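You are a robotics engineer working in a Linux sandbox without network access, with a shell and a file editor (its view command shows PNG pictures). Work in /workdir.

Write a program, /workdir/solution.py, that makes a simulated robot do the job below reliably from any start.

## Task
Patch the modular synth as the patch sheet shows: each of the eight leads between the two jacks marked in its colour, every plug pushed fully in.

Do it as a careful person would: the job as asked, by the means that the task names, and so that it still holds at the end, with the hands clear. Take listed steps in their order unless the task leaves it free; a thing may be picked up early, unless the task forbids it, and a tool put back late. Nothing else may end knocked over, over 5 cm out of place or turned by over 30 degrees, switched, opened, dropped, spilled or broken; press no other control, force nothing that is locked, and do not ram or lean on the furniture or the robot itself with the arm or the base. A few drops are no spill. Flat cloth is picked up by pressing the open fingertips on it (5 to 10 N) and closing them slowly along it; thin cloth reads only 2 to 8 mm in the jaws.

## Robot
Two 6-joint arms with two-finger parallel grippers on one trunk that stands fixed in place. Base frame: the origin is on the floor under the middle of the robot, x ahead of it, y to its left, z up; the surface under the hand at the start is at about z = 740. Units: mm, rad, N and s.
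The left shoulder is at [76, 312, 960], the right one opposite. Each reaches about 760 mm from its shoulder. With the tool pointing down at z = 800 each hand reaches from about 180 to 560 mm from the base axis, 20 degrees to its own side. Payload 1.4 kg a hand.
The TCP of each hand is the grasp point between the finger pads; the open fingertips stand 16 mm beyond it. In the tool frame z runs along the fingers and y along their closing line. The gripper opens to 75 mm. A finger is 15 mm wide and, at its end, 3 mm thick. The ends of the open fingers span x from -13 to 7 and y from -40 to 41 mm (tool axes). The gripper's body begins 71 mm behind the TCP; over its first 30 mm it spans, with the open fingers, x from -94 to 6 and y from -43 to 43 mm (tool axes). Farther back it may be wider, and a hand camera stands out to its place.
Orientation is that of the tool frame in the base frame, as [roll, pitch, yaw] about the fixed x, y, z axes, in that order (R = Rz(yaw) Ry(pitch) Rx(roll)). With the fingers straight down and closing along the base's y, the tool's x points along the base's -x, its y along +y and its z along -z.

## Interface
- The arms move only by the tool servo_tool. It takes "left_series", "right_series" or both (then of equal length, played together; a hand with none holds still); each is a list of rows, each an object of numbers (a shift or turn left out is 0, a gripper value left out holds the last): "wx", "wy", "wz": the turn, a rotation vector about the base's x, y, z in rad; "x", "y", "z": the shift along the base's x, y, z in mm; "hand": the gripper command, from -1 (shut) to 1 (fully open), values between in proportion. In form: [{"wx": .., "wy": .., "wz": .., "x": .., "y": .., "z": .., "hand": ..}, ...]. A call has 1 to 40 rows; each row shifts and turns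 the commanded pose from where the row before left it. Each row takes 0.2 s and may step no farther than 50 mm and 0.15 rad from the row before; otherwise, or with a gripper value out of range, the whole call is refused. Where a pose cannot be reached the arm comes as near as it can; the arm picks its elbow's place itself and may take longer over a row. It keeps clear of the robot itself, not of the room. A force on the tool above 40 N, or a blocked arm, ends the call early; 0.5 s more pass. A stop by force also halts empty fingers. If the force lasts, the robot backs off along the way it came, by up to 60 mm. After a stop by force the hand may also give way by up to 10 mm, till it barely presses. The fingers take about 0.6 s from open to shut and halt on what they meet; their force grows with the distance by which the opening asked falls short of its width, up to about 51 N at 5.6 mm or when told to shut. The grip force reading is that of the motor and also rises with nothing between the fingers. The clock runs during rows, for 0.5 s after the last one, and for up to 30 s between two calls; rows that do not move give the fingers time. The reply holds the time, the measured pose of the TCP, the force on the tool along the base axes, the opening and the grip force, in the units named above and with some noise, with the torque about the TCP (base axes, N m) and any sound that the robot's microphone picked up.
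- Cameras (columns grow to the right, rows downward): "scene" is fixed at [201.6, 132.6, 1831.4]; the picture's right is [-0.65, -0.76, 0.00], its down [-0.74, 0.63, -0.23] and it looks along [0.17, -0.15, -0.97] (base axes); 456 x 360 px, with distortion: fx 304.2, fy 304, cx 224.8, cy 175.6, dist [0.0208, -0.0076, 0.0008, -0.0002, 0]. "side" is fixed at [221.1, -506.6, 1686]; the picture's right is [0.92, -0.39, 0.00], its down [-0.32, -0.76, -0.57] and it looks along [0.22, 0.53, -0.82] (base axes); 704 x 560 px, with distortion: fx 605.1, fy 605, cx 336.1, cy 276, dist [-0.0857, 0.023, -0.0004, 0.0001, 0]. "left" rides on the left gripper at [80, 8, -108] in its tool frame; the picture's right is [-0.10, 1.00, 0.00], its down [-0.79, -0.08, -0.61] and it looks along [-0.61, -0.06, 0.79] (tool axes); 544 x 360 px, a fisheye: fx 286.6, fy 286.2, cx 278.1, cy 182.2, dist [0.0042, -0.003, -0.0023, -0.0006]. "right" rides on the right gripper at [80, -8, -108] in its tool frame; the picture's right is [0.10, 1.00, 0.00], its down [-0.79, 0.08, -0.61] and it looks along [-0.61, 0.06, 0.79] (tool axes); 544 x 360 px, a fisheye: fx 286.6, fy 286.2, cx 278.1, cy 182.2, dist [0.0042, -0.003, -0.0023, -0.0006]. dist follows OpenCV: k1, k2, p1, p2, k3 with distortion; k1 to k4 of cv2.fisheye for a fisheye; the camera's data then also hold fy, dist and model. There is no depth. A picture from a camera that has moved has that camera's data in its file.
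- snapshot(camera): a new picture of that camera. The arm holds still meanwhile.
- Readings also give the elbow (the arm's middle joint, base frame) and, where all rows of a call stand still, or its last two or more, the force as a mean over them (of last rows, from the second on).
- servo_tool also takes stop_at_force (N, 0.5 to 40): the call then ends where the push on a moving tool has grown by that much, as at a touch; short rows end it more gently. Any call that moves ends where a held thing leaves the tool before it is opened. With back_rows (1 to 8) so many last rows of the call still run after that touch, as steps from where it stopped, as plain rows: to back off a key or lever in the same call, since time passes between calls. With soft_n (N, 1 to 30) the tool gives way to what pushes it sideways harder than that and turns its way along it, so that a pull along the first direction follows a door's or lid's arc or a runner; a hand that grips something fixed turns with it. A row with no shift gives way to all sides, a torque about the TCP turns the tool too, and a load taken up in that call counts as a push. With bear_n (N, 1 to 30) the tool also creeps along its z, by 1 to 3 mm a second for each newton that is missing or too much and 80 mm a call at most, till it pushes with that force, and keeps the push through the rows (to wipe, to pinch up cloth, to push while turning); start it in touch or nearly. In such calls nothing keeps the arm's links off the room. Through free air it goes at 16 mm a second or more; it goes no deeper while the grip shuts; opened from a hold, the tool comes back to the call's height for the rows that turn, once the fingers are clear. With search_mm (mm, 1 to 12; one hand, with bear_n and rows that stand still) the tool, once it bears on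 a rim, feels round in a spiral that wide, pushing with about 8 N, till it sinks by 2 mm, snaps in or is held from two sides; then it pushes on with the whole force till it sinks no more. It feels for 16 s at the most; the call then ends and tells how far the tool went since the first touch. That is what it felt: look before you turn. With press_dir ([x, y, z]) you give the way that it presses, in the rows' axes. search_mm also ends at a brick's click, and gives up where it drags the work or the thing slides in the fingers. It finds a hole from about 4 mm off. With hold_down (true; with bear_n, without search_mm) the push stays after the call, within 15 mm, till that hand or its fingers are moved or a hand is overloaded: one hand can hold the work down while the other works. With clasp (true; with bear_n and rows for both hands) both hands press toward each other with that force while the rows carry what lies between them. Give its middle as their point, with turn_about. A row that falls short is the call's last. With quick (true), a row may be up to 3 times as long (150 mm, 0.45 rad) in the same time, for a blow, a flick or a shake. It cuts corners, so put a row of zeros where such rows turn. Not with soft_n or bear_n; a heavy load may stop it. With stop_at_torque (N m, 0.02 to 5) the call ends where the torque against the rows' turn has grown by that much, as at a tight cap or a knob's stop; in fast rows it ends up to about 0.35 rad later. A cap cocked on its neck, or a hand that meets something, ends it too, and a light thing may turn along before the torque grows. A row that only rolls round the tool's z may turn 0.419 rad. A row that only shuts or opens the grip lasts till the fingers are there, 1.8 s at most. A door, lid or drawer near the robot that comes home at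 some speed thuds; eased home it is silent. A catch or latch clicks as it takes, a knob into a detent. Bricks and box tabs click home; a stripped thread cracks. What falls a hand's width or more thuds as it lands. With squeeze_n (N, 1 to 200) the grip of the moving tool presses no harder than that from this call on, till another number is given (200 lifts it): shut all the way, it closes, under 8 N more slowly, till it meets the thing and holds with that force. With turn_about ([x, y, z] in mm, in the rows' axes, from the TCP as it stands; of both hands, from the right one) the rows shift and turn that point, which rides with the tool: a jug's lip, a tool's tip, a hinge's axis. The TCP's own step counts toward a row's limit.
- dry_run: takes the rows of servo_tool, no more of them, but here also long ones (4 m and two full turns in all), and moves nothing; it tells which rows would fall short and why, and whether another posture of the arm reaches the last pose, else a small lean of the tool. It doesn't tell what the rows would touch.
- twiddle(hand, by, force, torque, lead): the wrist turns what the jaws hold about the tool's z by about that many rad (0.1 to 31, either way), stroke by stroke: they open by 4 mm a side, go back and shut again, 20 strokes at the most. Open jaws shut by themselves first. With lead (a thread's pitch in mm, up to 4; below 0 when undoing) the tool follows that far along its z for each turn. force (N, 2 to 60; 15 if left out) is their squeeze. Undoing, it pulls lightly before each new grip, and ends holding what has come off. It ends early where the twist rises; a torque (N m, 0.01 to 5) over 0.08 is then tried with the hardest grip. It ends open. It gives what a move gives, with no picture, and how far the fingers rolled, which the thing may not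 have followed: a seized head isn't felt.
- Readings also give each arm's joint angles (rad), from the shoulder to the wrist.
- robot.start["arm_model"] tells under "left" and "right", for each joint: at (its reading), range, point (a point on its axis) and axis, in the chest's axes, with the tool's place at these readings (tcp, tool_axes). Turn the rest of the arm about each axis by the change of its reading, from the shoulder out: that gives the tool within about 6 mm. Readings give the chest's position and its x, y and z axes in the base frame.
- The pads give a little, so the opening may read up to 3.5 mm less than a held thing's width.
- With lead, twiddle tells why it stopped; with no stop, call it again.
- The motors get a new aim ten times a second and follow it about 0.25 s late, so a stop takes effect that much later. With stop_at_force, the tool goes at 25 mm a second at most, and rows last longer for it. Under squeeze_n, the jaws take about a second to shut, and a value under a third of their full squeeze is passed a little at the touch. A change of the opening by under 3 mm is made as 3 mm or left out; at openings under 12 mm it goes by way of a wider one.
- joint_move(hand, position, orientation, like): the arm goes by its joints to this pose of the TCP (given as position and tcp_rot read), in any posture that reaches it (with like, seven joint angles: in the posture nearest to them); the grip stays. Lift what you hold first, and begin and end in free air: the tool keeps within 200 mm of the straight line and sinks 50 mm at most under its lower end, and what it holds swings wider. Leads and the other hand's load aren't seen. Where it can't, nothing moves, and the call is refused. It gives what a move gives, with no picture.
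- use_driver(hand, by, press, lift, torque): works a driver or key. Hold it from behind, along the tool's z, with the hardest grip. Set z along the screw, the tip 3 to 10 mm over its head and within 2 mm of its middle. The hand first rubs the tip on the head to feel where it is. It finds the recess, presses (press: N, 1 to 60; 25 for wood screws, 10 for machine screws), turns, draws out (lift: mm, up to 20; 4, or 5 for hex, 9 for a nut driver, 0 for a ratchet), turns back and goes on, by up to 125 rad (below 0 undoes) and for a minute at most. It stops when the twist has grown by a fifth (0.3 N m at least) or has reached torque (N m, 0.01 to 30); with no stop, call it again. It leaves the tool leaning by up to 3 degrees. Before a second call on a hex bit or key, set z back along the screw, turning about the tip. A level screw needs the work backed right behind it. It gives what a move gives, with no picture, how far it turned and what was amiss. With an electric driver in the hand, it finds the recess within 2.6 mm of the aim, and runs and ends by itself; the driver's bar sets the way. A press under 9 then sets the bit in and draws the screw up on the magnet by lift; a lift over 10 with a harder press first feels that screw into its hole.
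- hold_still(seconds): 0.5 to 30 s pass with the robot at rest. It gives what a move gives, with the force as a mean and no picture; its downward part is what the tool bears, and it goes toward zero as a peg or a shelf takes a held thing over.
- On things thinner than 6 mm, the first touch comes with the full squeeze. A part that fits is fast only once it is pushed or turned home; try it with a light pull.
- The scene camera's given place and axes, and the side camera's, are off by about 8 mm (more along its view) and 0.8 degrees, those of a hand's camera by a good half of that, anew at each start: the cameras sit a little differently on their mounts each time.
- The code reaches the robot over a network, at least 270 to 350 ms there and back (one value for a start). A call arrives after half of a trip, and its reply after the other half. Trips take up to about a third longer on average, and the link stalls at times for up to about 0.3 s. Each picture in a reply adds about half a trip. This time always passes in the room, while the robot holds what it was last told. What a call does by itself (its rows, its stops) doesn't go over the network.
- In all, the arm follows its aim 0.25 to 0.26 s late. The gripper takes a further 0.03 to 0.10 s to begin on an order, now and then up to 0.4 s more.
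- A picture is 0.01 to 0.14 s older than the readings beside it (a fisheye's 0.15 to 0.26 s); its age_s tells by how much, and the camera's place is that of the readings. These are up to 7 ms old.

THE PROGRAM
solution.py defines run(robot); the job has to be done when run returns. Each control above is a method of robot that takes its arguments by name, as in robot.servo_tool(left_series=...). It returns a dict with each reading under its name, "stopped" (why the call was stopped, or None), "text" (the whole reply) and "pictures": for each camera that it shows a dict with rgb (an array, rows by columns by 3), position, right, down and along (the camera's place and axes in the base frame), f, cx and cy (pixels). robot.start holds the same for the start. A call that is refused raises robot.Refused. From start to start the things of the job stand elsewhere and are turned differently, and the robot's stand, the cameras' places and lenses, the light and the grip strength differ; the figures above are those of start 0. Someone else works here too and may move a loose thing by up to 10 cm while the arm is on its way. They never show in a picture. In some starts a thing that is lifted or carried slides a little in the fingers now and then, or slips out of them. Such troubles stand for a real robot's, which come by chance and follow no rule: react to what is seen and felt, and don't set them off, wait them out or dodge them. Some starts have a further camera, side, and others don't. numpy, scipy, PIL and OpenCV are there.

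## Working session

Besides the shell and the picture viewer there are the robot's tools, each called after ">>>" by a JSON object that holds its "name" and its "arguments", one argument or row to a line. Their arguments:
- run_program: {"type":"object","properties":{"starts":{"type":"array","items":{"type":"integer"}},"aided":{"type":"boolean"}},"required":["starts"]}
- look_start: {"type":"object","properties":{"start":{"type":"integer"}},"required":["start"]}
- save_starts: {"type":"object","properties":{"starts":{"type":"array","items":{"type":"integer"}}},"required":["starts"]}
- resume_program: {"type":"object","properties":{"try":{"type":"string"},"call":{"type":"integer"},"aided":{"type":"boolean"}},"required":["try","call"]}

Start 0 reads:
time: 0.0
left_position: [254.9, 471.6, 977.1]
left_tcp_rot: [3.133, 0.0, -3.138]
left_force: [0.7, 0.1, 0.4]
left_moment: [-0.01, 0.01, 0.03]
left_opening: 75.0
left_grip_force: 0.1
left_joint angles: [-0.62, 0.079, 0.0, 1.756, 1.302, 1.578, -0.616]
left_elbow: [93.0, 323.8, 1223.1]
right_position: [267.8, -453.7, 977.0]
right_tcp_rot: [-3.134, -0.002, 3.135]
right_force: [0.4, 0.9, 0.8]
right_moment: [-0.03, 0.0, 0.01]
right_opening: 75.0
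right_grip_force: 0.1
right_joint angles: [-0.545, 0.086, 0.0, 1.749, 1.306, 1.578, -0.538]
right_elbow: [95.9, -322.1, 1223.1]
chest position: [-0.0, -0.0, 960.1]
chest axes: [[1.0, -0.0004, 0.0], [0.0004, 1.0, 0.0], [0.0, 0.0, 1.0]]
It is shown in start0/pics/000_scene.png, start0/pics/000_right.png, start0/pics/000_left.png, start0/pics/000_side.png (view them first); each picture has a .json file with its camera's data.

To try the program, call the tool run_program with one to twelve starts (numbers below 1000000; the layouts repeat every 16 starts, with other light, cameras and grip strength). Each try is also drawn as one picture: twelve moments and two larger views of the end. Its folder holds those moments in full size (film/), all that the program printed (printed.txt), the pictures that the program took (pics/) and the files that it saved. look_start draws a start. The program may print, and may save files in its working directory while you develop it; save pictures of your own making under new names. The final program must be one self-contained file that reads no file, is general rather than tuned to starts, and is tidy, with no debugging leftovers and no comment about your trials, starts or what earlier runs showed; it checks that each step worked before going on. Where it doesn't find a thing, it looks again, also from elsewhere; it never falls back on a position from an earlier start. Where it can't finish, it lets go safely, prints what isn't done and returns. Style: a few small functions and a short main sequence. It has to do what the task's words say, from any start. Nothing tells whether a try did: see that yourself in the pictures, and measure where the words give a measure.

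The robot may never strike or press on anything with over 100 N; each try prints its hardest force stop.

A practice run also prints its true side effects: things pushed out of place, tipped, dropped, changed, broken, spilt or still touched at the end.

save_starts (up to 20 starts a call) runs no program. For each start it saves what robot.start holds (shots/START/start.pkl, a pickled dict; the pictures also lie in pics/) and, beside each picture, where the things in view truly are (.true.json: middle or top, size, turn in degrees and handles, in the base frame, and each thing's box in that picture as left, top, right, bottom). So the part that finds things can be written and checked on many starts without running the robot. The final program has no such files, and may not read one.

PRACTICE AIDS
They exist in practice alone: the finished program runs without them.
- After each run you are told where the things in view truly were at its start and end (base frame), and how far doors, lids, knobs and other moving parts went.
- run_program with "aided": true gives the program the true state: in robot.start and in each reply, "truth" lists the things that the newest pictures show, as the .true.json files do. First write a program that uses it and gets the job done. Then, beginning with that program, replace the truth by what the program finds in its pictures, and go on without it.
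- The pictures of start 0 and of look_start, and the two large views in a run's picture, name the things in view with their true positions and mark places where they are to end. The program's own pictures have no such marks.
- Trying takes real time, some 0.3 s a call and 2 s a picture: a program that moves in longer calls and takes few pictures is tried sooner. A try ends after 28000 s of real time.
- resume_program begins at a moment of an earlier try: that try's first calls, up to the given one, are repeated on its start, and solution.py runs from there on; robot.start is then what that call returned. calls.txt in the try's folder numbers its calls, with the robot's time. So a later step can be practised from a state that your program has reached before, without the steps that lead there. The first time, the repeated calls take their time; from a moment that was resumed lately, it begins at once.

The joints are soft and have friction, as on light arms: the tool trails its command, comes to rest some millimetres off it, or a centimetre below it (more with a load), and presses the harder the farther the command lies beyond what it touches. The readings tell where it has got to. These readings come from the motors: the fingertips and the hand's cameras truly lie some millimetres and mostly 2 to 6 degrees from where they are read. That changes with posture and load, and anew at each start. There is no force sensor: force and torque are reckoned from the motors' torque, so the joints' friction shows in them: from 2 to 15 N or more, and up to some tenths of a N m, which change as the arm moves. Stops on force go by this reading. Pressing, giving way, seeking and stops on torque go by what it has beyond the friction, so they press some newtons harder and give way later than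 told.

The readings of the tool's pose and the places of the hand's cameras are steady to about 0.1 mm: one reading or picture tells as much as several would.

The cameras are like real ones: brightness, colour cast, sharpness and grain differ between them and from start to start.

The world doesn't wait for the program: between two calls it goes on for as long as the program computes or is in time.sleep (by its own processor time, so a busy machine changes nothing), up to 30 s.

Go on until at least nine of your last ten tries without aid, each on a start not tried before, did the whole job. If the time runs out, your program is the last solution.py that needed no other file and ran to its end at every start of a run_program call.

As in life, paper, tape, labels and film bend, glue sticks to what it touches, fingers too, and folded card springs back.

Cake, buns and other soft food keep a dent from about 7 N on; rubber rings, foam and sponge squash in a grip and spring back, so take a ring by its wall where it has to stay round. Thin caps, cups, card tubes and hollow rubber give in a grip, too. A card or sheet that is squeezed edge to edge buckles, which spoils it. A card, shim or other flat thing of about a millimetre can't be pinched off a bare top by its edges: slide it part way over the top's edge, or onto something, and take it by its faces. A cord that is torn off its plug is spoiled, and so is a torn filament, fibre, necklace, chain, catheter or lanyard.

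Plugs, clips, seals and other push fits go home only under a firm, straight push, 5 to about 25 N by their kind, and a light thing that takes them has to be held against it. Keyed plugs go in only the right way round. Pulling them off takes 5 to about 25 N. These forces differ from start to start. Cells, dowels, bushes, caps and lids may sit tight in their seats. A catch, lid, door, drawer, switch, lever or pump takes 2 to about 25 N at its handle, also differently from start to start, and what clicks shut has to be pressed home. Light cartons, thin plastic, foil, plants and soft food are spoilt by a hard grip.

```bash
cd /workdir; ls -laR . | head -50; cat start0/pics/*.json | head -150; nproc; free -g; python3 --version
```

```text
.:
total 16
drwxr-xr-x  4 agent agent 4096 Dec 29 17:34 .
drwxr-xr-x 22 root  root  4096 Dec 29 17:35 ..
drwxr-xr-x  2 agent agent 4096 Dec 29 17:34 pics
drwxr-xr-x  3 agent agent 4096 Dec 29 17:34 start0

./pics:
total 8
drwxr-xr-x 2 agent agent 4096 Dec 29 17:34 .
drwxr-xr-x 4 agent agent 4096 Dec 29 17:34 ..

./start0:
total 12
drwxr-xr-x 3 agent agent 4096 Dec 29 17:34 .
drwxr-xr-x 4 agent agent 4096 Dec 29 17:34 ..
drwxr-xr-x 2 agent agent 4096 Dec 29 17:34 pics

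./start0/pics:
total 1500
drwxr-xr-x 2 agent agent   4096 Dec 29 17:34 .
drwxr-xr-x 3 agent agent   4096 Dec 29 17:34 ..
-rw-r--r-- 1 agent agent    274 Jan  1  1970 000_left.json
-rw-r--r-- 1 agent agent 272732 Jan  1  1970 000_left.png
-rw-r--r-- 1 agent agent    274 Jan  1  1970 000_right.json
-rw-r--r-- 1 agent agent 303933 Jan  1  1970 000_right.png
-rw-r--r-- 1 agent agent    274 Jan  1  1970 000_scene.json
-rw-r--r-- 1 agent agent 292686 Jan  1  1970 000_scene.png
-rw-r--r-- 1 agent agent    275 Jan  1  1970 000_side.json
-rw-r--r-- 1 agent agent 631654 Jan  1  1970 000_side.png
{"position": [175.0, 478.2, 1085.3], "right": [0.0934, 0.9956, 0.0091], "down": [0.7875, -0.0795, 0.6111], "along": [0.6092, -0.0499, -0.7915], "f": 286.6, "cx": 278.1, "cy": 182.2, "fy": 286.2, "dist": [0.0042, -0.003, -0.0023, -0.0006], "model": "fisheye", "age_s": 0.185}{"position": [188.3, -459.4, 1085.3], "right": [-0.0914, 0.9957, -0.0072], "down": [0.7884, 0.0768, 0.6105], "along": [0.6084, 0.0501, -0.792], "f": 286.6, "cx": 278.1, "cy": 182.2, "fy": 286.2, "dist": [0.0042, -0.003, -0.0023, -0.0006], "model": "fisheye", "age_s": 0.207}{"position": [201.6, 132.6, 1831.4], "right": [-0.6509, -0.7591, 0.0], "down": [-0.7394, 0.634, -0.2268], "along": [0.1721, -0.1476, -0.974], "f": 304.2, "cx": 224.8, "cy": 175.6, "fy": 304.0, "dist": [0.0208, -0.0076, 0.0008, -0.0002, 0], "model": "radial", "age_s": 0.081}{"position": [221.1, -506.6, 1686.0], "right": [0.9217, -0.3878, 0.0], "down": [-0.3184, -0.7566, -0.5711], "along": [0.2215, 0.5264, -0.8209], "f": 605.1, "cx": 336.1, "cy": 276.0, "fy": 605.0, "dist": [-0.0857, 0.023, -0.0004, 0.0001, 0], "model": "radial", "age_s": 0.042}2
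               total        used        free      shared  buff/cache   available
Mem:               3           0           3           0           0           3
Swap:              0           0           0
Python 3.13.15
```

View /workdir/start0/pics/000_scene.png

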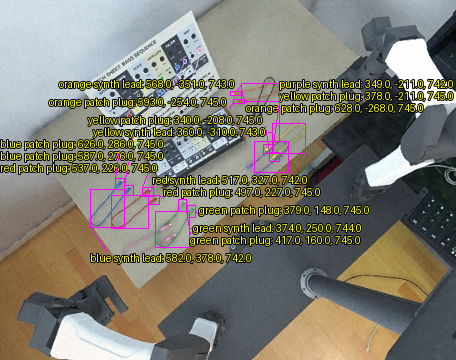

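View /workdir/start0/pics/000_side.png

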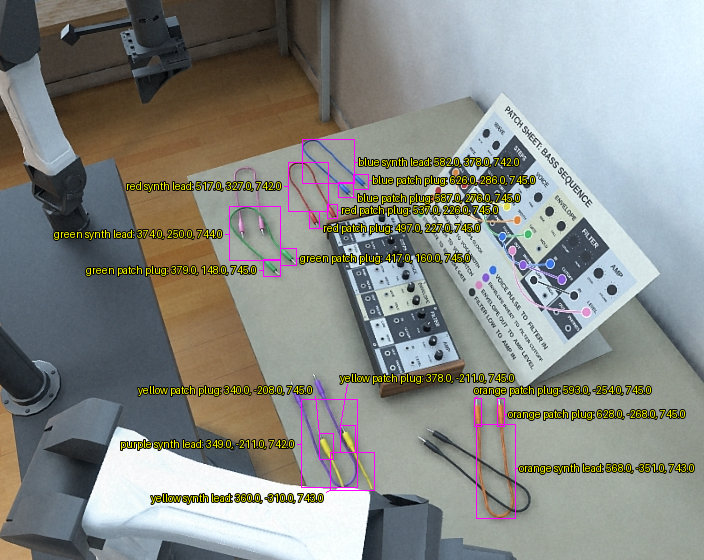

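View /workdir/start0/pics/000_left.png

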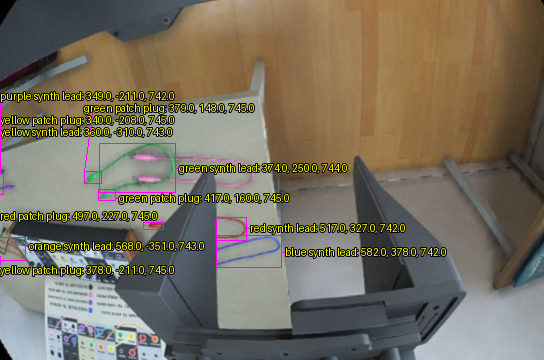

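View /workdir/start0/pics/000_right.png

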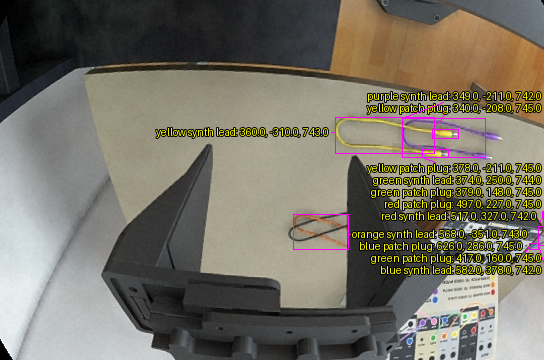

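>>> {"name": "save_starts", "arguments": {
  "starts": [0,1,2,3,4,5,6,7,8,9,10,11,12,13,14,15]
}}

```text
shots/0: start.pkl, pics/000_scene.true.json, pics/000_right.true.json, pics/000_left.true.json, pics/000_side.true.json
shots/1: start.pkl, pics/000_scene.true.json, pics/000_right.true.json, pics/000_left.true.json, pics/000_side.true.json
shots/2: start.pkl, pics/000_scene.true.json, pics/000_right.true.json, pics/000_left.true.json, pics/000_side.true.json
shots/3: start.pkl, pics/000_scene.true.json, pics/000_right.true.json, pics/000_left.true.json, pics/000_side.true.json
shots/4: start.pkl, pics/000_scene.true.json, pics/000_right.true.json, pics/000_left.true.json, pics/000_side.true.json
shots/5: start.pkl, pics/000_scene.true.json, pics/000_right.true.json, pics/000_left.true.json, pics/000_side.true.json
shots/6: start.pkl, pics/000_scene.true.json, pics/000_right.true.json, pics/000_left.true.json, pics/000_side.true.json
shots/7: start.pkl, pics/000_scene.true.json, pics/000_right.true.json, pics/000_left.true.json, pics/000_side.true.json
shots/8: start.pkl, pics/000_scene.true.json, pics/000_right.true.json, pics/000_left.true.json, pics/000_side.true.json
shots/9: start.pkl, pics/000_scene.true.json, pics/000_right.true.json, pics/000_left.true.json, pics/000_side.true.json
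shots/10: start.pkl, pics/000_scene.true.json, pics/000_right.true.json, pics/000_left.true.json, pics/000_side.true.json
shots/11: start.pkl, pics/000_scene.true.json, pics/000_right.true.json, pics/000_left.true.json, pics/000_side.true.json
shots/12: start.pkl, pics/000_scene.true.json, pics/000_right.true.json, pics/000_left.true.json, pics/000_side.true.json
shots/13: start.pkl, pics/000_scene.true.json, pics/000_right.true.json, pics/000_left.true.json, pics/000_side.true.json
shots/14: start.pkl, pics/000_scene.true.json, pics/000_right.true.json, pics/000_left.true.json, pics/000_side.true.json
shots/15: start.pkl, pics/000_scene.true.json, pics/000_right.true.json, pics/000_left.true.json, pics/000_side.true.json
```

>>> {"name": "look_start", "arguments": {
  "start": 1
}}

```text
time: 0.0
left_position: [268.0, 449.8, 1010.0]
left_tcp_rot: [3.133, 0.0, -3.138]
left_force: [0.5, 0.0, -0.1]
left_moment: [0.01, 0.01, 0.03]
left_opening: 75.1
left_grip_force: 0.2
left_joint angles: [-0.534, 0.082, 0.0, 1.62, 1.436, 1.578, -0.531]
left_elbow: [96.0, 320.9, 1222.9]
right_position: [337.8, -203.8, 978.4]
right_tcp_rot: [3.135, 0.0, -3.14]
right_force: [-1.0, -0.1, -0.1]
right_moment: [-0.02, -0.03, 0.01]
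right_opening: 75.1
right_grip_force: 0.0
right_joint angles: [0.288, 0.243, 0.0, 1.559, 1.337, 1.564, 0.284]
right_elbow: [139.9, -276.2, 1216.1]
chest position: [0.1, 0.1, 960.1]
chest axes: [[1.0, -0.0004, 0.0], [0.0004, 1.0, 0.0], [0.0, 0.0, 1.0]]
pictures: runs/002_start1/pics/000_scene.png, runs/002_start1/pics/000_right.png, runs/002_start1/pics/000_left.png, runs/002_start1/pics/000_side.png
```

```bash
cd /workdir; ls -la shots/0 shots/0/pics; cat shots/0/pics/000_side.true.json; echo; python3 -c "
import pickle
d=pickle.load(open('shots/0/start.pkl','rb'))
for k,v in d.items():
    if k=='pictures':
        for c,p in v.items(): print(c,{a:(b if a!='rgb' else b.shape) for a,b in p.items()})
    else: print(k,repr(v))
"; pip list 2>/dev/null
```

```text
shots/0:
total 2804
drwxr-xr-x  3 agent agent    4096 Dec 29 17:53 .
drwxr-xr-x 18 agent agent    4096 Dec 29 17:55 ..
drwxr-xr-x  2 agent agent    4096 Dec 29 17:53 pics
-rw-r--r--  1 agent agent 2855650 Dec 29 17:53 start.pkl

shots/0/pics:
total 1496
drwxr-xr-x 2 agent agent   4096 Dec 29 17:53 .
drwxr-xr-x 3 agent agent   4096 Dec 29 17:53 ..
-rw-r--r-- 1 agent agent    274 Jan  1  1970 000_left.json
-rw-r--r-- 1 agent agent 263663 Jan  1  1970 000_left.png
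-rw-r--r-- 1 agent agent   2929 Jan  1  1970 000_left.true.json
-rw-r--r-- 1 agent agent    274 Jan  1  1970 000_right.json
-rw-r--r-- 1 agent agent 299943 Jan  1  1970 000_right.png
-rw-r--r-- 1 agent agent   2965 Jan  1  1970 000_right.true.json
-rw-r--r-- 1 agent agent    274 Jan  1  1970 000_scene.json
-rw-r--r-- 1 agent agent 285965 Jan  1  1970 000_scene.png
-rw-r--r-- 1 agent agent   3076 Jan  1  1970 000_scene.true.json
-rw-r--r-- 1 agent agent    275 Jan  1  1970 000_side.json
-rw-r--r-- 1 agent agent 634067 Jan  1  1970 000_side.png
-rw-r--r-- 1 agent agent   3081 Jan  1  1970 000_side.true.json
{"time_s": 0.0, "things": [{"name": "red synth lead", "centre": [517.0, 327.0, 742.0], "corners": [[497.0, 251.0, 745.0], [537.0, 250.0, 745.0], [536.0, 385.0, 742.0], [504.0, 386.0, 742.0]], "top_z": 745.0, "box": [288, 162, 328, 211]}, {"name": "red patch plug", "centre": [497.0, 227.0, 745.0], "size": [10.0, 10.0, 46.0], "yaw": -174.0, "tilt": 90, "foot_top_z": [740.0, 750.0], "box": [309, 211, 319, 228]}, {"name": "red patch plug", "centre": [537.0, 226.0, 745.0], "size": [10.0, 10.0, 46.0], "yaw": -9.0, "tilt": 90, "foot_top_z": [740.0, 750.0], "box": [327, 204, 337, 218]}, {"name": "orange synth lead", "centre": [568.0, -351.0, 743.0], "corners": [[557.0, -413.0, 742.0], [618.0, -289.0, 745.0], [582.0, -275.0, 745.0], [530.0, -406.0, 745.0]], "top_z": 746.0, "box": [476, 424, 515, 518]}, {"name": "orange patch plug", "centre": [593.0, -254.0, 745.0], "size": [10.0, 10.0, 46.0], "yaw": 154.0, "tilt": 90, "foot_top_z": [740.0, 750.0], "box": [474, 398, 481, 426]}, {"name": "orange patch plug", "centre": [628.0, -268.0, 745.0], "size": [10.0, 10.0, 46.0], "yaw": 154.0, "tilt": 90, "foot_top_z": [740.0, 750.0], "box": [497, 398, 504, 426]}, {"name": "yellow synth lead",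 "centre": [360.0, -310.0, 743.0], "corners": [[346.0, -374.0, 742.0], [377.0, -370.0, 742.0], [378.0, -235.0, 745.0], [341.0, -232.0, 746.0]], "top_z": 746.0, "box": [330, 452, 374, 490]}, {"name": "yellow patch plug", "centre": [340.0, -208.0, 745.0], "size": [10.0, 10.0, 46.0], "yaw": -125.0, "tilt": 87, "foot_top_z": [739.0, 751.0], "box": [319, 433, 333, 459]}, {"name": "yellow patch plug", "centre": [378.0, -211.0, 745.0], "size": [10.0, 10.0, 46.0], "yaw": -178.0, "tilt": 90, "foot_top_z": [740.0, 750.0], "box": [340, 425, 355, 452]}, {"name": "green synth lead", "centre": [374.0, 250.0, 744.0], "corners": [[371.0, 170.0, 745.0], [409.0, 183.0, 745.0], [383.0, 306.0, 748.0], [341.0, 295.0, 743.0]], "top_z": 749.0, "box": [229, 206, 280, 260]}, {"name": "green patch plug", "centre": [379.0, 148.0, 745.0], "size": [10.0, 10.0, 46.0], "yaw": -155.0, "tilt": 90, "foot_top_z": [740.0, 750.0], "box": [263, 259, 280, 276]}, {"name": "green patch plug", "centre": [417.0, 160.0, 745.0], "size": [10.0, 10.0, 46.0], "yaw": 19.0, "tilt": 90, "foot_top_z": [740.0, 750.0], "box": [280, 248, 296, 265]}, {"name": "blue synth lead", "centre": [582.0, 378.0, 742.0], "corners": [[581.0, 299.0, 745.0], [620.0, 309.0, 745.0], [583.0, 444.0, 742.0], [551.0, 434.0, 742.0]], "top_z": 745.0, "box": [302, 139, 354, 183]}, {"name": "blue patch plug", "centre": [587.0, 276.0, 745.0], "size": [10.0, 10.0, 46.0], "yaw": 2.0, "tilt": 90, "foot_top_z": [740.0, 750.0], "box": [338, 182, 353, 197]}, {"name": "blue patch plug", "centre": [626.0, 286.0, 745.0], "size": [10.0, 10.0, 46.0], "yaw": -5.0, "tilt": 90, "foot_top_z": [740.0, 750.0], "box": [353, 174, 368, 189]}, {"name": "purple synth lead", "centre": [349.0, -211.0, 742.0], "corners": [[335.0, -275.0, 742.0], [363.0, -272.0, 742.0], [369.0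, -134.0, 745.0], [329.0, -134.0, 745.0]], "top_z": 745.0, "box": [301, 399, 357, 487]}]}
stopped None
text 'time: 0.0\nleft_position: [254.9, 471.6, 977.1]\nleft_tcp_rot: [3.133, 0.0, -3.138]\nleft_force: [0.7, 0.1, 0.4]\nleft_moment: [-0.01, 0.01, 0.03]\nleft_opening: 75.0\nleft_grip_force: 0.1\nleft_joint angles: [-0.62, 0.079, 0.0, 1.756, 1.302, 1.578, -0.616]\nleft_elbow: [93.0, 323.8, 1223.1]\nright_position: [267.8, -453.7, 977.0]\nright_tcp_rot: [-3.134, -0.002, 3.135]\nright_force: [0.4, 0.9, 0.8]\nright_moment: [-0.03, 0.0, 0.01]\nright_opening: 75.0\nright_grip_force: 0.1\nright_joint angles: [-0.545, 0.086, 0.0, 1.749, 1.306, 1.578, -0.538]\nright_elbow: [95.9, -322.1, 1223.1]\nchest position: [-0.0, -0.0, 960.1]\nchest axes: [[1.0, -0.0004, 0.0], [0.0004, 1.0, 0.0], [0.0, 0.0, 1.0]]'
time 0.0
left_position [254.9, 471.6, 977.1]
left_tcp_rot [3.133, 0.0, -3.138]
left_force [0.7, 0.1, 0.4]
left_moment [-0.01, 0.01, 0.03]
left_opening 75.0
left_grip_force 0.1
left_joint angles [-0.62, 0.079, 0.0, 1.756, 1.302, 1.578, -0.616]
left_elbow [93.0, 323.8, 1223.1]
right_position [267.8, -453.7, 977.0]
right_tcp_rot [-3.134, -0.002, 3.135]
right_force [0.4, 0.9, 0.8]
right_moment [-0.03, 0.0, 0.01]
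right_opening 75.0
right_grip_force 0.1
right_joint angles [-0.545, 0.086, 0.0, 1.749, 1.306, 1.578, -0.538]
right_elbow [95.9, -322.1, 1223.1]
chest position [-0.0, -0.0, 960.1]
chest axes [[1.0, -0.0004, 0.0], [0.0004, 1.0, 0.0], [0.0, 0.0, 1.0]]
scene {'position': array([ 201.6,  132.6, 1831.4]), 'right': array([-0.6509, -0.7591,  0.    ]), 'down': array([-0.7394,  0.634 , -0.2268]), 'along': array([ 0.1721, -0.1476, -0.974 ]), 'f': 304.2, 'cx': 224.8, 'cy': 175.6, 'fy': 304.0, 'dist': array([ 0.0208, -0.0076,  0.0008, -0.0002,  0.    ]), 'model': 'radial', 'age_s': 0.081, 'rgb': (360, 456, 3)}
right {'position': array([ 188.3, -459.4, 1085.3]), 'right': array([-0.0914,  0.9957, -0.0072]), 'down': array([0.7884, 0.0768, 0.6105]), 'along': array([ 0.6084,  0.0501, -0.792 ]), 'f': 286.6, 'cx': 278.1, 'cy': 182.2, 'fy': 286.2, 'dist': array([ 0.0042, -0.003 , -0.0023, -0.0006]), 'model': 'fisheye', 'age_s': 0.207, 'rgb': (360, 544, 3)}
left {'position': array([ 175. ,  478.2, 1085.3]), 'right': array([0.0934, 0.9956, 0.0091]), 'down': array([ 0.7875, -0.0795,  0.6111]), 'along': array([ 0.6092, -0.0499, -0.7915]), 'f': 286.6, 'cx': 278.1, 'cy': 182.2, 'fy': 286.2, 'dist': array([ 0.0042, -0.003 , -0.0023, -0.0006]), 'model': 'fisheye', 'age_s': 0.185, 'rgb': (360, 544, 3)}
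side {'position': array([ 221.1, -506.6, 1686. ]), 'right': array([ 0.9217, -0.3878,  0.    ]), 'down': array([-0.3184, -0.7566, -0.5711]), 'along': array([ 0.2215,  0.5264, -0.8209]), 'f': 605.1, 'cx': 336.1, 'cy': 276.0, 'fy': 605.0, 'dist': array([-0.0857,  0.023 , -0.0004,  0.0001,  0.    ]), 'model': 'radial', 'age_s': 0.042, 'rgb': (560, 704, 3)}
arm_model {'left': {'at': [-0.61959, 0.07871, 0.0, 1.75493, 1.30254, 1.57848, -0.61558], 'range': [[-2.58309, 3.01942], [-1.53589, 2.05949], [0.0, 0.0], [0.03491, 3.05433], [-1.53589, 1.53589], [0.03491, 3.10669], [-2.05949, 2.05949]], 'point': [[60.0, 300.0, -40.9], [76.3, 311.6, 0.0], [76.3, 311.6, 0.0], [93.2, 323.6, 263.2], [298.5, 470.1, 257.4], [331.0, 493.2, 183.7], [298.8, 470.6, 148.1]], 'axis': [[0.0, 0.0, -1.0], [-0.5806, 0.8142, 0.0], [0.0, 0.0, 0.0], [-0.5806, 0.8142, 0.0], [-0.5806, 0.8142, 0.0], [0.8142, 0.5806, 0.0053], [0.0002, -0.0093, 1.0]], 'slides': [False, False, False, False, False, False, False], 'tcp': [254.8, 471.7, 17.2], 'tool_axes': [[-1.0, -0.004, 0.0002], [-0.004, 1.0, 0.0093], [-0.0002, 0.0093, -1.0]]}, 'right': {'at': [-0.54472, 0.08482, 0.0, 1.74882, 1.30533, 1.5776, -0.53843], 'range': [[-2.58309, 3.01942], [-1.53589, 2.05949], [0.0, 0.0], [0.03491, 3.05433], [-1.53589, 1.53589], [0.03491, 3.10669], [-2.05949, 2.05949]], 'point': [[60.0, -300.0, -40.9], [77.1, -310.3, 0.0], [77.1, -310.3, 0.0], [96.3, -321.9, 263.1], [311.9, -452.6, 257.3], [345.9, -473.2, 183.4], [312.0, -453.0, 148.0]], 'axis': [[0.0, 0.0, 1.0], [0.5182, 0.8553, 0.0], [0.0, 0.0, 0.0], [0.5182, 0.8553, 0.0], [0.5182, 0.8553, 0.0], [-0.8553, 0.5182, -0.0025], [-0.0014, -0.0072, -1.0]], 'slides': [False, False, False, False, False, False, False], 'tcp': [267.9, -453.6, 17.1], 'tool_axes': [[-1.0, 0.0063, 0.0013], [0.0063,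 1.0, -0.0072], [-0.0014, -0.0072, -1.0]]}}
```

View /workdir/runs/002_start1/pics/000_side.png

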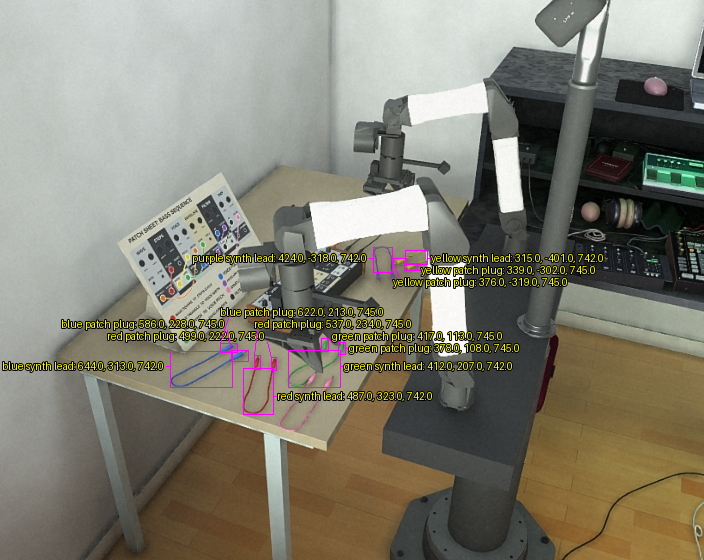

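```bash
cd /workdir; mkdir -p v; python3 -c "
from PIL import Image
im=Image.open('shots/0/pics/000_side.png').crop((200,80,680,540)); im.resize((im.width*3,im.height*3),Image.LANCZOS).save('v/a.png')
W=Image.new('RGB',(456*4,360*4))
for s in range(16):
    im=Image.open(f'shots/{s}/pics/000_scene.png'); print(im.size); W.paste(im,((s%4)*456,(s//4)*360))
W.save('v/b.png')
"; pip list 2>/dev/null; python3 -c "import cv2,scipy,numpy; print(cv2.__version__,scipy.__version__,numpy.__version__)"
```

```text
(456, 360)
(456, 360)
(456, 360)
(456, 360)
(456, 360)
(456, 360)
(456, 360)
(456, 360)
(456, 360)
(456, 360)
(456, 360)
(456, 360)
(456, 360)
(456, 360)
(456, 360)
(456, 360)
4.12.0 1.16.1 2.3.5
```

View /workdir/v/a.png

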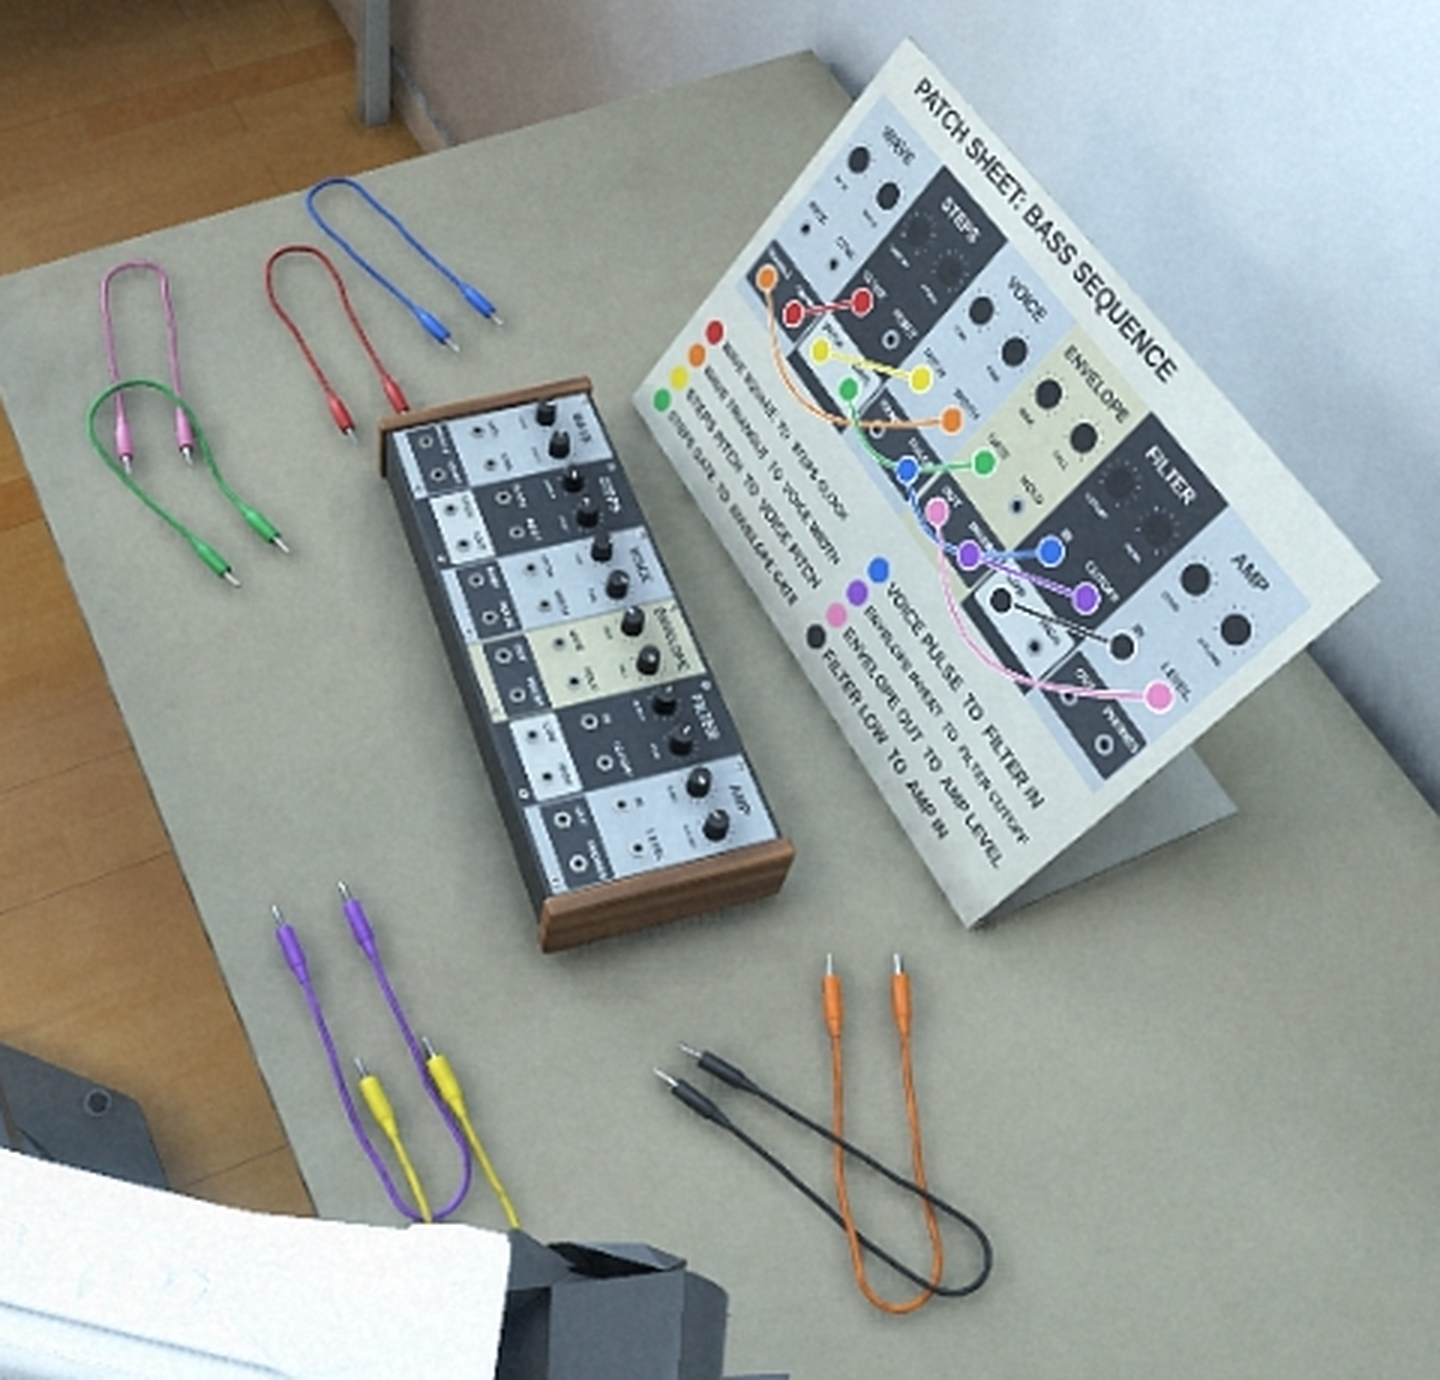

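View /workdir/v/b.png

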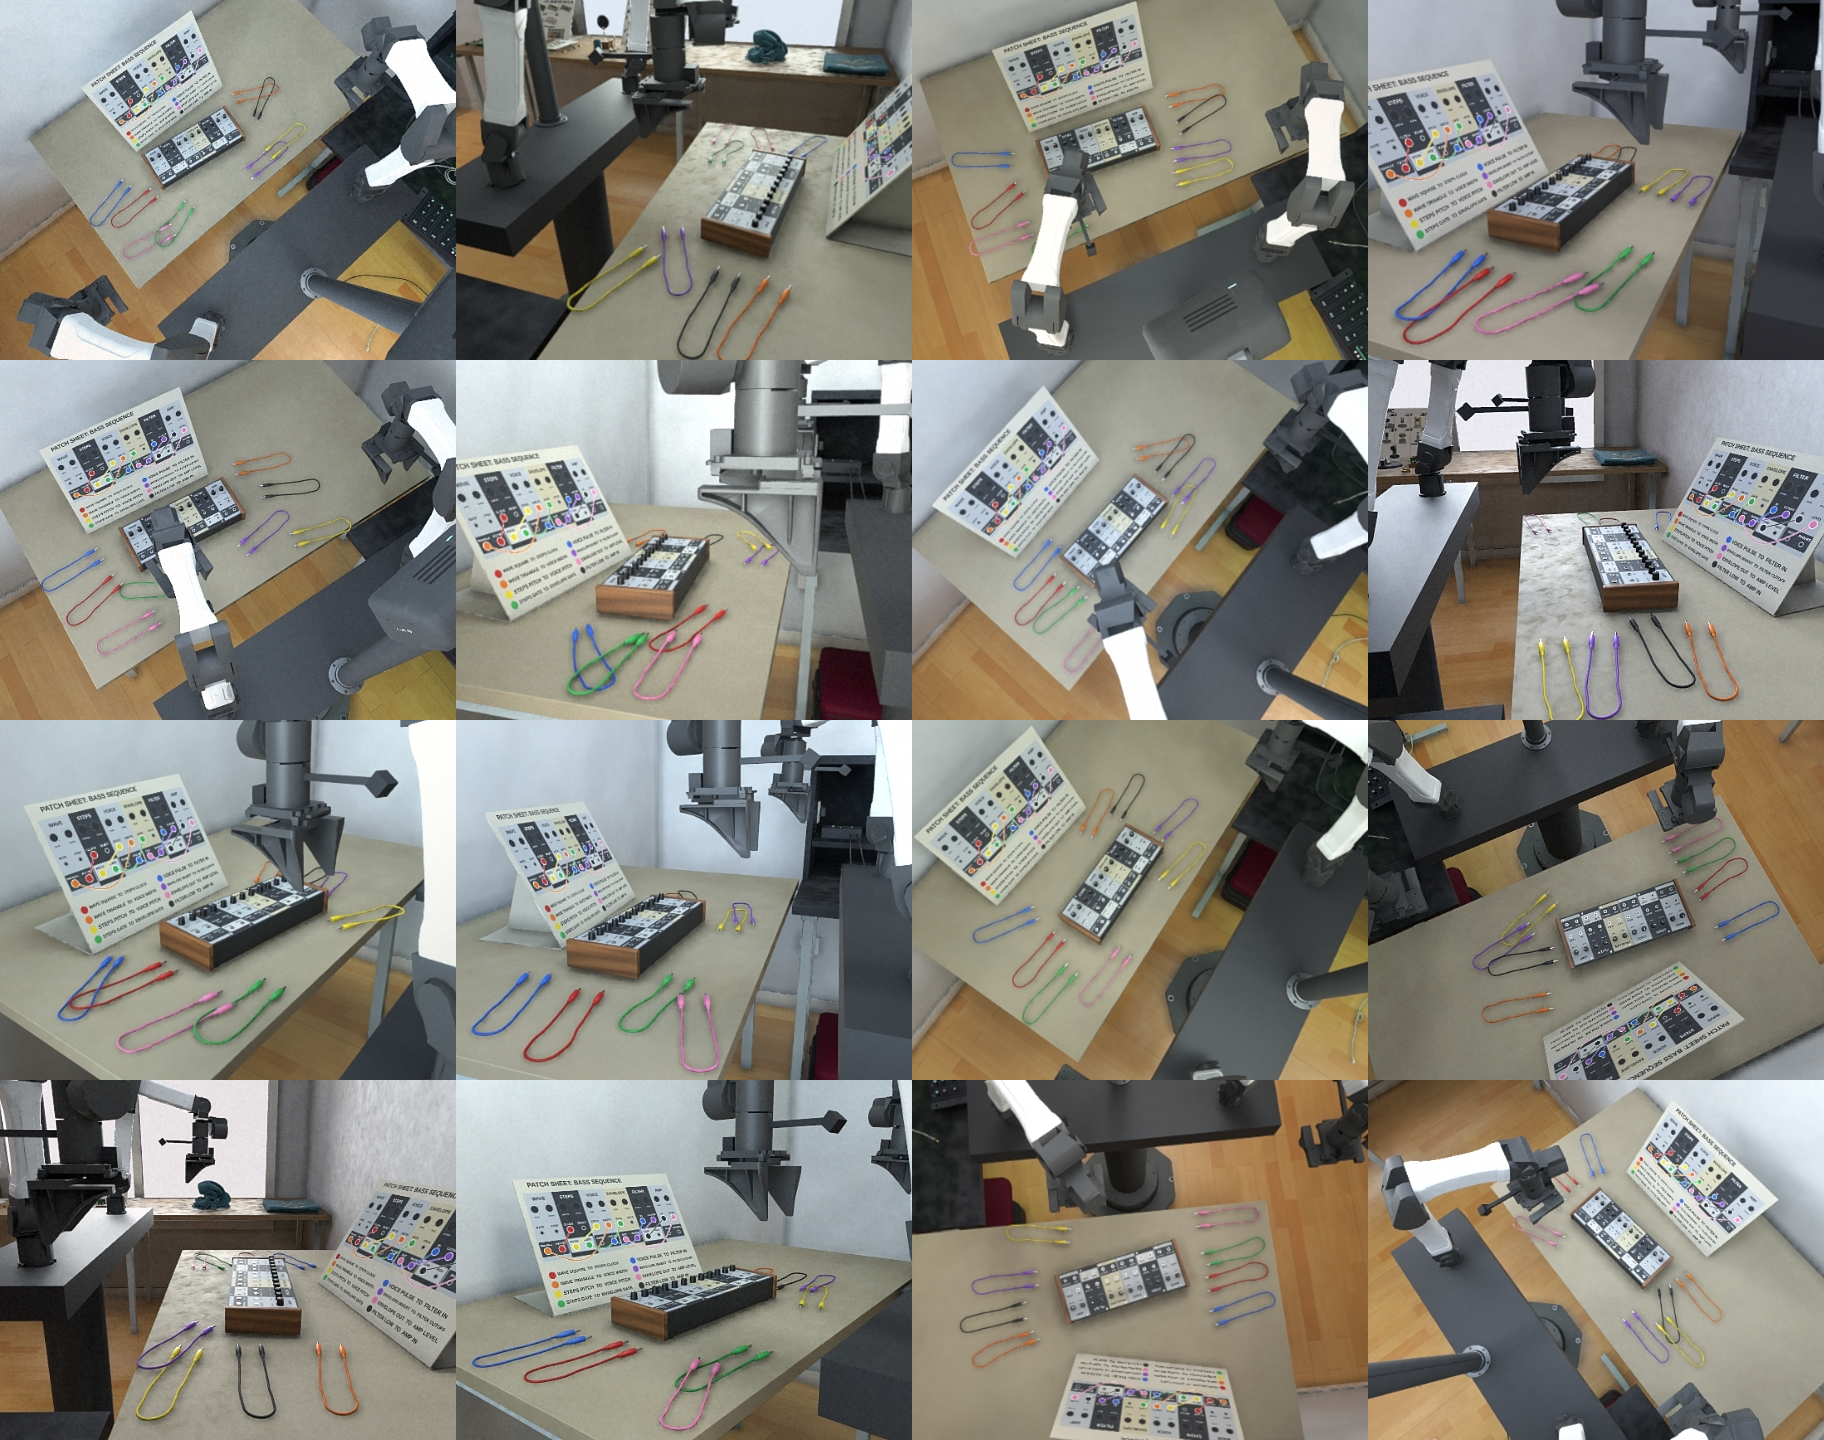

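```bash
cd /workdir; python3 -c "
import json,glob,pickle,collections
names=collections.Counter()
for s in range(16):
    d=pickle.load(open(f'shots/{s}/start.pkl','rb'))
    print(s,d['left_position'],d['right_position'],d['chest position'],[ (c,p['position'].round().tolist(),p['f'],p['rgb'].shape[:2]) for c,p in d['pictures'].items() if c in('scene','left')], 'side' in d['pictures'])
    seen={}
    for f in glob.glob(f'shots/{s}/pics/*.true.json'):
        t=json.load(open(f))
        for th in t['things']:
            names[th['name']]+=1
            seen[(th['name'],tuple(th.get('centre',[])))]=th
    print('    ',[(k[0].split()[0][:3],[int(x) for x in k[1]]) for k in seen if 'plug' in k[0]])
    for k,v in seen.items():
        if 'plug' not in k[0] and 'lead' not in k[0]: print('   ',v)
print(names)
"
```

```text
0 [254.9, 471.6, 977.1] [267.8, -453.7, 977.0] [-0.0, -0.0, 960.1] [('scene', [202.0, 133.0, 1831.0], 304.2, (360, 456)), ('left', [175.0, 478.0, 1085.0], 286.6, (360, 544))] True
     [('red', [497, 227, 745]), ('red', [537, 226, 745]), ('ora', [593, -254, 745]), ('ora', [628, -268, 745]), ('yel', [340, -208, 745]), ('yel', [378, -211, 745]), ('gre', [379, 148, 745]), ('gre', [417, 160, 745]), ('blu', [587, 276, 745]), ('blu', [626, 286, 745])]
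1 [268.0, 449.8, 1010.0] [337.8, -203.8, 978.4] [0.1, 0.1, 960.1] [('scene', [622.0, -842.0, 1249.0], 389.4, (360, 456)), ('left', [188.0, 456.0, 1118.0], 286.6, (360, 544))] True
     [('red', [499, 222, 745]), ('red', [537, 234, 745]), ('ora', [586, -314, 745]), ('ora', [624, -326, 745]), ('yel', [339, -302, 745]), ('yel', [376, -319, 745]), ('gre', [378, 108, 745]), ('gre', [417, 113, 745]), ('blu', [586, 228, 745]), ('blu', [622, 213, 745])]
2 [308.0, 127.6, 978.6] [267.7, -450.8, 1007.4] [0.0, 0.1, 959.8] [('scene', [56.0, 93.0, 2198.0], 490.3, (360, 456)), ('left', [228.0, 136.0, 1087.0], 286.6, (360, 544))] True
     [('red', [500, 275, 745]), ('red', [538, 289, 745]), ('ora', [585, -278, 745]), ('ora', [623, -281, 745]), ('yel', [339, -192, 745]), ('yel', [379, -197, 745]), ('gre', [332, 135, 745]), ('gre', [371, 142, 745]), ('blu', [605, 286, 745]), ('blu', [641, 270, 745])]
3 [323.5, 227.5, 978.5] [279.8, -437.3, 977.1] [-0.2, -0.1, 960.0] [('scene', [142.0, 864.0, 1153.0], 490.3, (360, 456)), ('left', [244.0, 236.0, 1086.0], 286.6, (360, 544))] True
     [('red', [515, 321, 745]), ('red', [556, 320, 745]), ('ora', [587, -228, 745]), ('ora', [626, -228, 745]), ('yel', [388, -93, 745]), ('yel', [427, -100, 745]), ('gre', [334, 182, 745]), ('gre', [373, 174, 745]), ('blu', [585, 287, 745]), ('blu', [625, 289, 745])]
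4 [327.7, 217.0, 978.5] [292.0, -411.0, 976.5] [0.1, -0.1, 959.9] [('scene', [-20.0, 328.0, 2135.0], 490.3, (360, 456)), ('left', [249.0, 226.0, 1087.0], 286.6, (360, 544))] True
     [('red', [508, 366, 745]), ('red', [547, 375, 745]), ('ora', [626, -144, 745]), ('ora', [664, -157, 745]), ('yel', [326, -158, 745]), ('yel', [364, -169, 745]), ('gre', [391, 238, 745]), ('gre', [424, 215, 745]), ('blu', [610, 379, 745]), ('blu', [650, 380, 745])]
5 [248.7, 481.7, 977.7] [272.3, -443.5, 977.0] [-0.1, -0.1, 960.1] [('scene', [248.0, 929.0, 1106.0], 490.3, (360, 456)), ('left', [169.0, 488.0, 1086.0], 286.6, (360, 544))] True
     [('red', [391, 143, 745]), ('red', [429, 130, 745]), ('ora', [686, -234, 745]), ('ora', [725, -241, 745]), ('yel', [350, -299, 745]), ('yel', [386, -282, 745]), ('gre', [492, 271, 745]), ('gre', [505, 270, 745]), ('blu', [589, 262, 745]), ('blu', [603, 284, 745])]
6 [313.0, 119.1, 978.6] [255.7, -469.7, 977.9] [-0.0, 0.2, 960.0] [('scene', [327.0, 89.0, 1784.0], 334.6, (360, 456)), ('left', [232.0, 128.0, 1086.0], 286.6, (360, 544))] True
     [('red', [561, 192, 745]), ('red', [601, 190, 745]), ('ora', [640, -299, 745]), ('ora', [671, -322, 745]), ('yel', [398, -168, 745]), ('yel', [438, -161, 745]), ('gre', [482, 181, 745]), ('gre', [521, 172, 745]), ('blu', [646, 113, 745]), ('blu', [686, 114, 745])]
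7 [341.2, 201.8, 977.9] [315.4, -113.3, 978.6] [0.1, 0.1, 960.1] [('scene', [339.0, -885.0, 1150.0], 427.1, (360, 456)), ('left', [261.0, 210.0, 1086.0], 286.6, (360, 544))] True
     [('red', [513, 209, 745]), ('red', [552, 202, 745]), ('ora', [583, -269, 745]), ('ora', [622, -277, 745]), ('yel', [332, -287, 745]), ('yel', [372, -285, 745]), ('gre', [489, 271, 745]), ('gre', [528, 278, 745]), ('blu', [675, 251, 745]), ('blu', [714, 240, 745])]
8 [302.8, 141.5, 978.3] [255.3, -469.6, 978.2] [-0.1, -0.1, 959.9] [('scene', [26.0, 699.0, 1218.0], 490.3, (360, 456)), ('left', [223.0, 150.0, 1086.0], 286.6, (360, 544))] True
     [('red', [551, 188, 745]), ('red', [588, 179, 745]), ('ora', [636, -282, 745]), ('ora', [673, -267, 745]), ('yel', [381, -164, 745]), ('yel', [417, -183, 745]), ('gre', [368, 121, 745]), ('gre', [408, 120, 745]), ('blu', [654, 207, 745]), ('blu', [672, 220, 745])]
9 [306.9, 131.6, 978.4] [267.4, -450.3, 977.8] [-0.2, 0.2, 960.1] [('scene', [188.0, 823.0, 1071.0], 458.4, (360, 456)), ('left', [227.0, 140.0, 1086.0], 286.6, (360, 544))] True
     [('red', [511, 260, 745]), ('red', [551, 266, 745]), ('ora', [613, -234, 745]), ('ora', [652, -239, 745]), ('yel', [375, -133, 745]), ('yel', [414, -130, 745]), ('gre', [393, 165, 745]), ('gre', [433, 164, 745]), ('blu', [626, 231, 745]), ('blu', [665, 240, 745])]
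10 [245.0, 479.0, 978.1] [273.7, -441.9, 975.5] [0.1, -0.0, 959.9] [('scene', [265.0, 304.0, 1828.0], 378.9, (360, 456)), ('left', [165.0, 486.0, 1086.0], 286.6, (360, 544))] True
     [('red', [561, 221, 745]), ('red', [601, 216, 745]), ('ora', [687, -128, 745]), ('ora', [727, -121, 745]), ('yel', [385, -113, 745]), ('yel', [425, -121, 745]), ('gre', [476, 281, 745]), ('gre', [516, 275, 745]), ('blu', [674, 212, 745]), ('blu', [707, 190, 745])]
11 [335.8, 210.4, 978.3] [272.2, -448.8, 977.3] [0.0, 0.1, 959.9] [('scene', [662.0, -131.0, 1838.0], 387.9, (360, 456)), ('left', [255.0, 218.0, 1086.0], 286.6, (360, 544))] True
     [('red', [527, 253, 745]), ('red', [556, 250, 745]), ('ora', [616, -273, 745]), ('ora', [655, -282, 745]), ('yel', [365, -167, 745]), ('yel', [403, -154, 745]), ('gre', [432, 244, 745]), ('gre', [469, 252, 745]), ('blu', [647, 259, 745]), ('blu', [687, 260, 745])]
12 [300.7, 389.0, 973.3] [198.6, -521.3, 978.0] [-0.1, 0.0, 960.1] [('scene', [433.0, -1082.0, 1093.0], 394.2, (360, 456)), ('left', [222.0, 396.0, 1082.0], 286.6, (360, 544))] True
     [('red', [510, 38, 745]), ('red', [549, 46, 745]), ('ora', [597, -440, 745]), ('ora', [636, -447, 745]), ('yel', [351, -451, 745]), ('yel', [390, -460, 745]), ('gre', [427, 23, 745]), ('gre', [459, 48, 745]), ('blu', [659, 29, 745]), ('blu', [695, 46, 745])]
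13 [335.2, 209.5, 978.4] [294.9, -408.7, 975.7] [0.2, 0.1, 960.0] [('scene', [-17.0, 892.0, 1068.0], 490.3, (360, 456)), ('left', [255.0, 218.0, 1086.0], 286.6, (360, 544))] True
     [('red', [513, 355, 745]), ('red', [553, 347, 745]), ('ora', [580, -141, 745]), ('ora', [619, -135, 745]), ('yel', [370, -65, 745]), ('yel', [409, -52, 745]), ('gre', [338, 232, 745]), ('gre', [378, 232, 745]), ('blu', [620, 371, 745]), ('blu', [659, 362, 745])]
14 [265.3, 458.2, 977.5] [306.8, -130.8, 978.7] [0.1, 0.1, 959.9] [('scene', [654.0, -21.0, 1886.0], 398.5, (360, 456)), ('left', [185.0, 465.0, 1085.0], 286.6, (360, 544))] True
     [('red', [553, 207, 745]), ('red', [592, 207, 745]), ('ora', [662, -339, 745]), ('ora', [685, -323, 745]), ('yel', [368, -210, 745]), ('yel', [408, -217, 745]), ('gre', [482, 204, 745]), ('gre', [516, 217, 745]), ('blu', [649, 207, 745]), ('blu', [688, 216, 745])]
15 [322.2, 229.5, 978.2] [280.8, -429.1, 975.6] [-0.0, -0.1, 959.9] [('scene', [257.0, -162.0, 1830.0], 328.8, (360, 456)), ('left', [242.0, 238.0, 1086.0], 286.6, (360, 544))] True
     [('red', [506, 311, 745]), ('red', [545, 316, 745]), ('ora', [597, -193, 745]), ('ora', [637, -194, 745]), ('yel', [449, -263, 745]), ('yel', [489, -261, 745]), ('gre', [432, 292, 745]), ('gre', [469, 305, 745]), ('blu', [613, 307, 745]), ('blu', [650, 292, 745])]
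Counter({'red patch plug': 128, 'orange patch plug': 128, 'yellow patch plug': 128, 'green patch plug': 128, 'blue patch plug': 128, 'red synth lead': 64, 'orange synth lead': 64, 'yellow synth lead': 64, 'green synth lead': 64, 'blue synth lead': 64, 'purple synth lead': 64})
```

```bash
cd /workdir; python3 -c "
from PIL import Image
W=Image.new('RGB',(544*3,360*3))
for i,(s,c) in enumerate([(2,'left'),(4,'left'),(1,'right'),(6,'left'),(7,'right'),(8,'left'),(12,'right'),(14,'right'),(15,'left')]):
    im=Image.open(f'shots/{s}/pics/000_{c}.png'); W.paste(im,((i%3)*544,(i//3)*360))
W.save('v/b.png')
"
```

```text
(no output)
```

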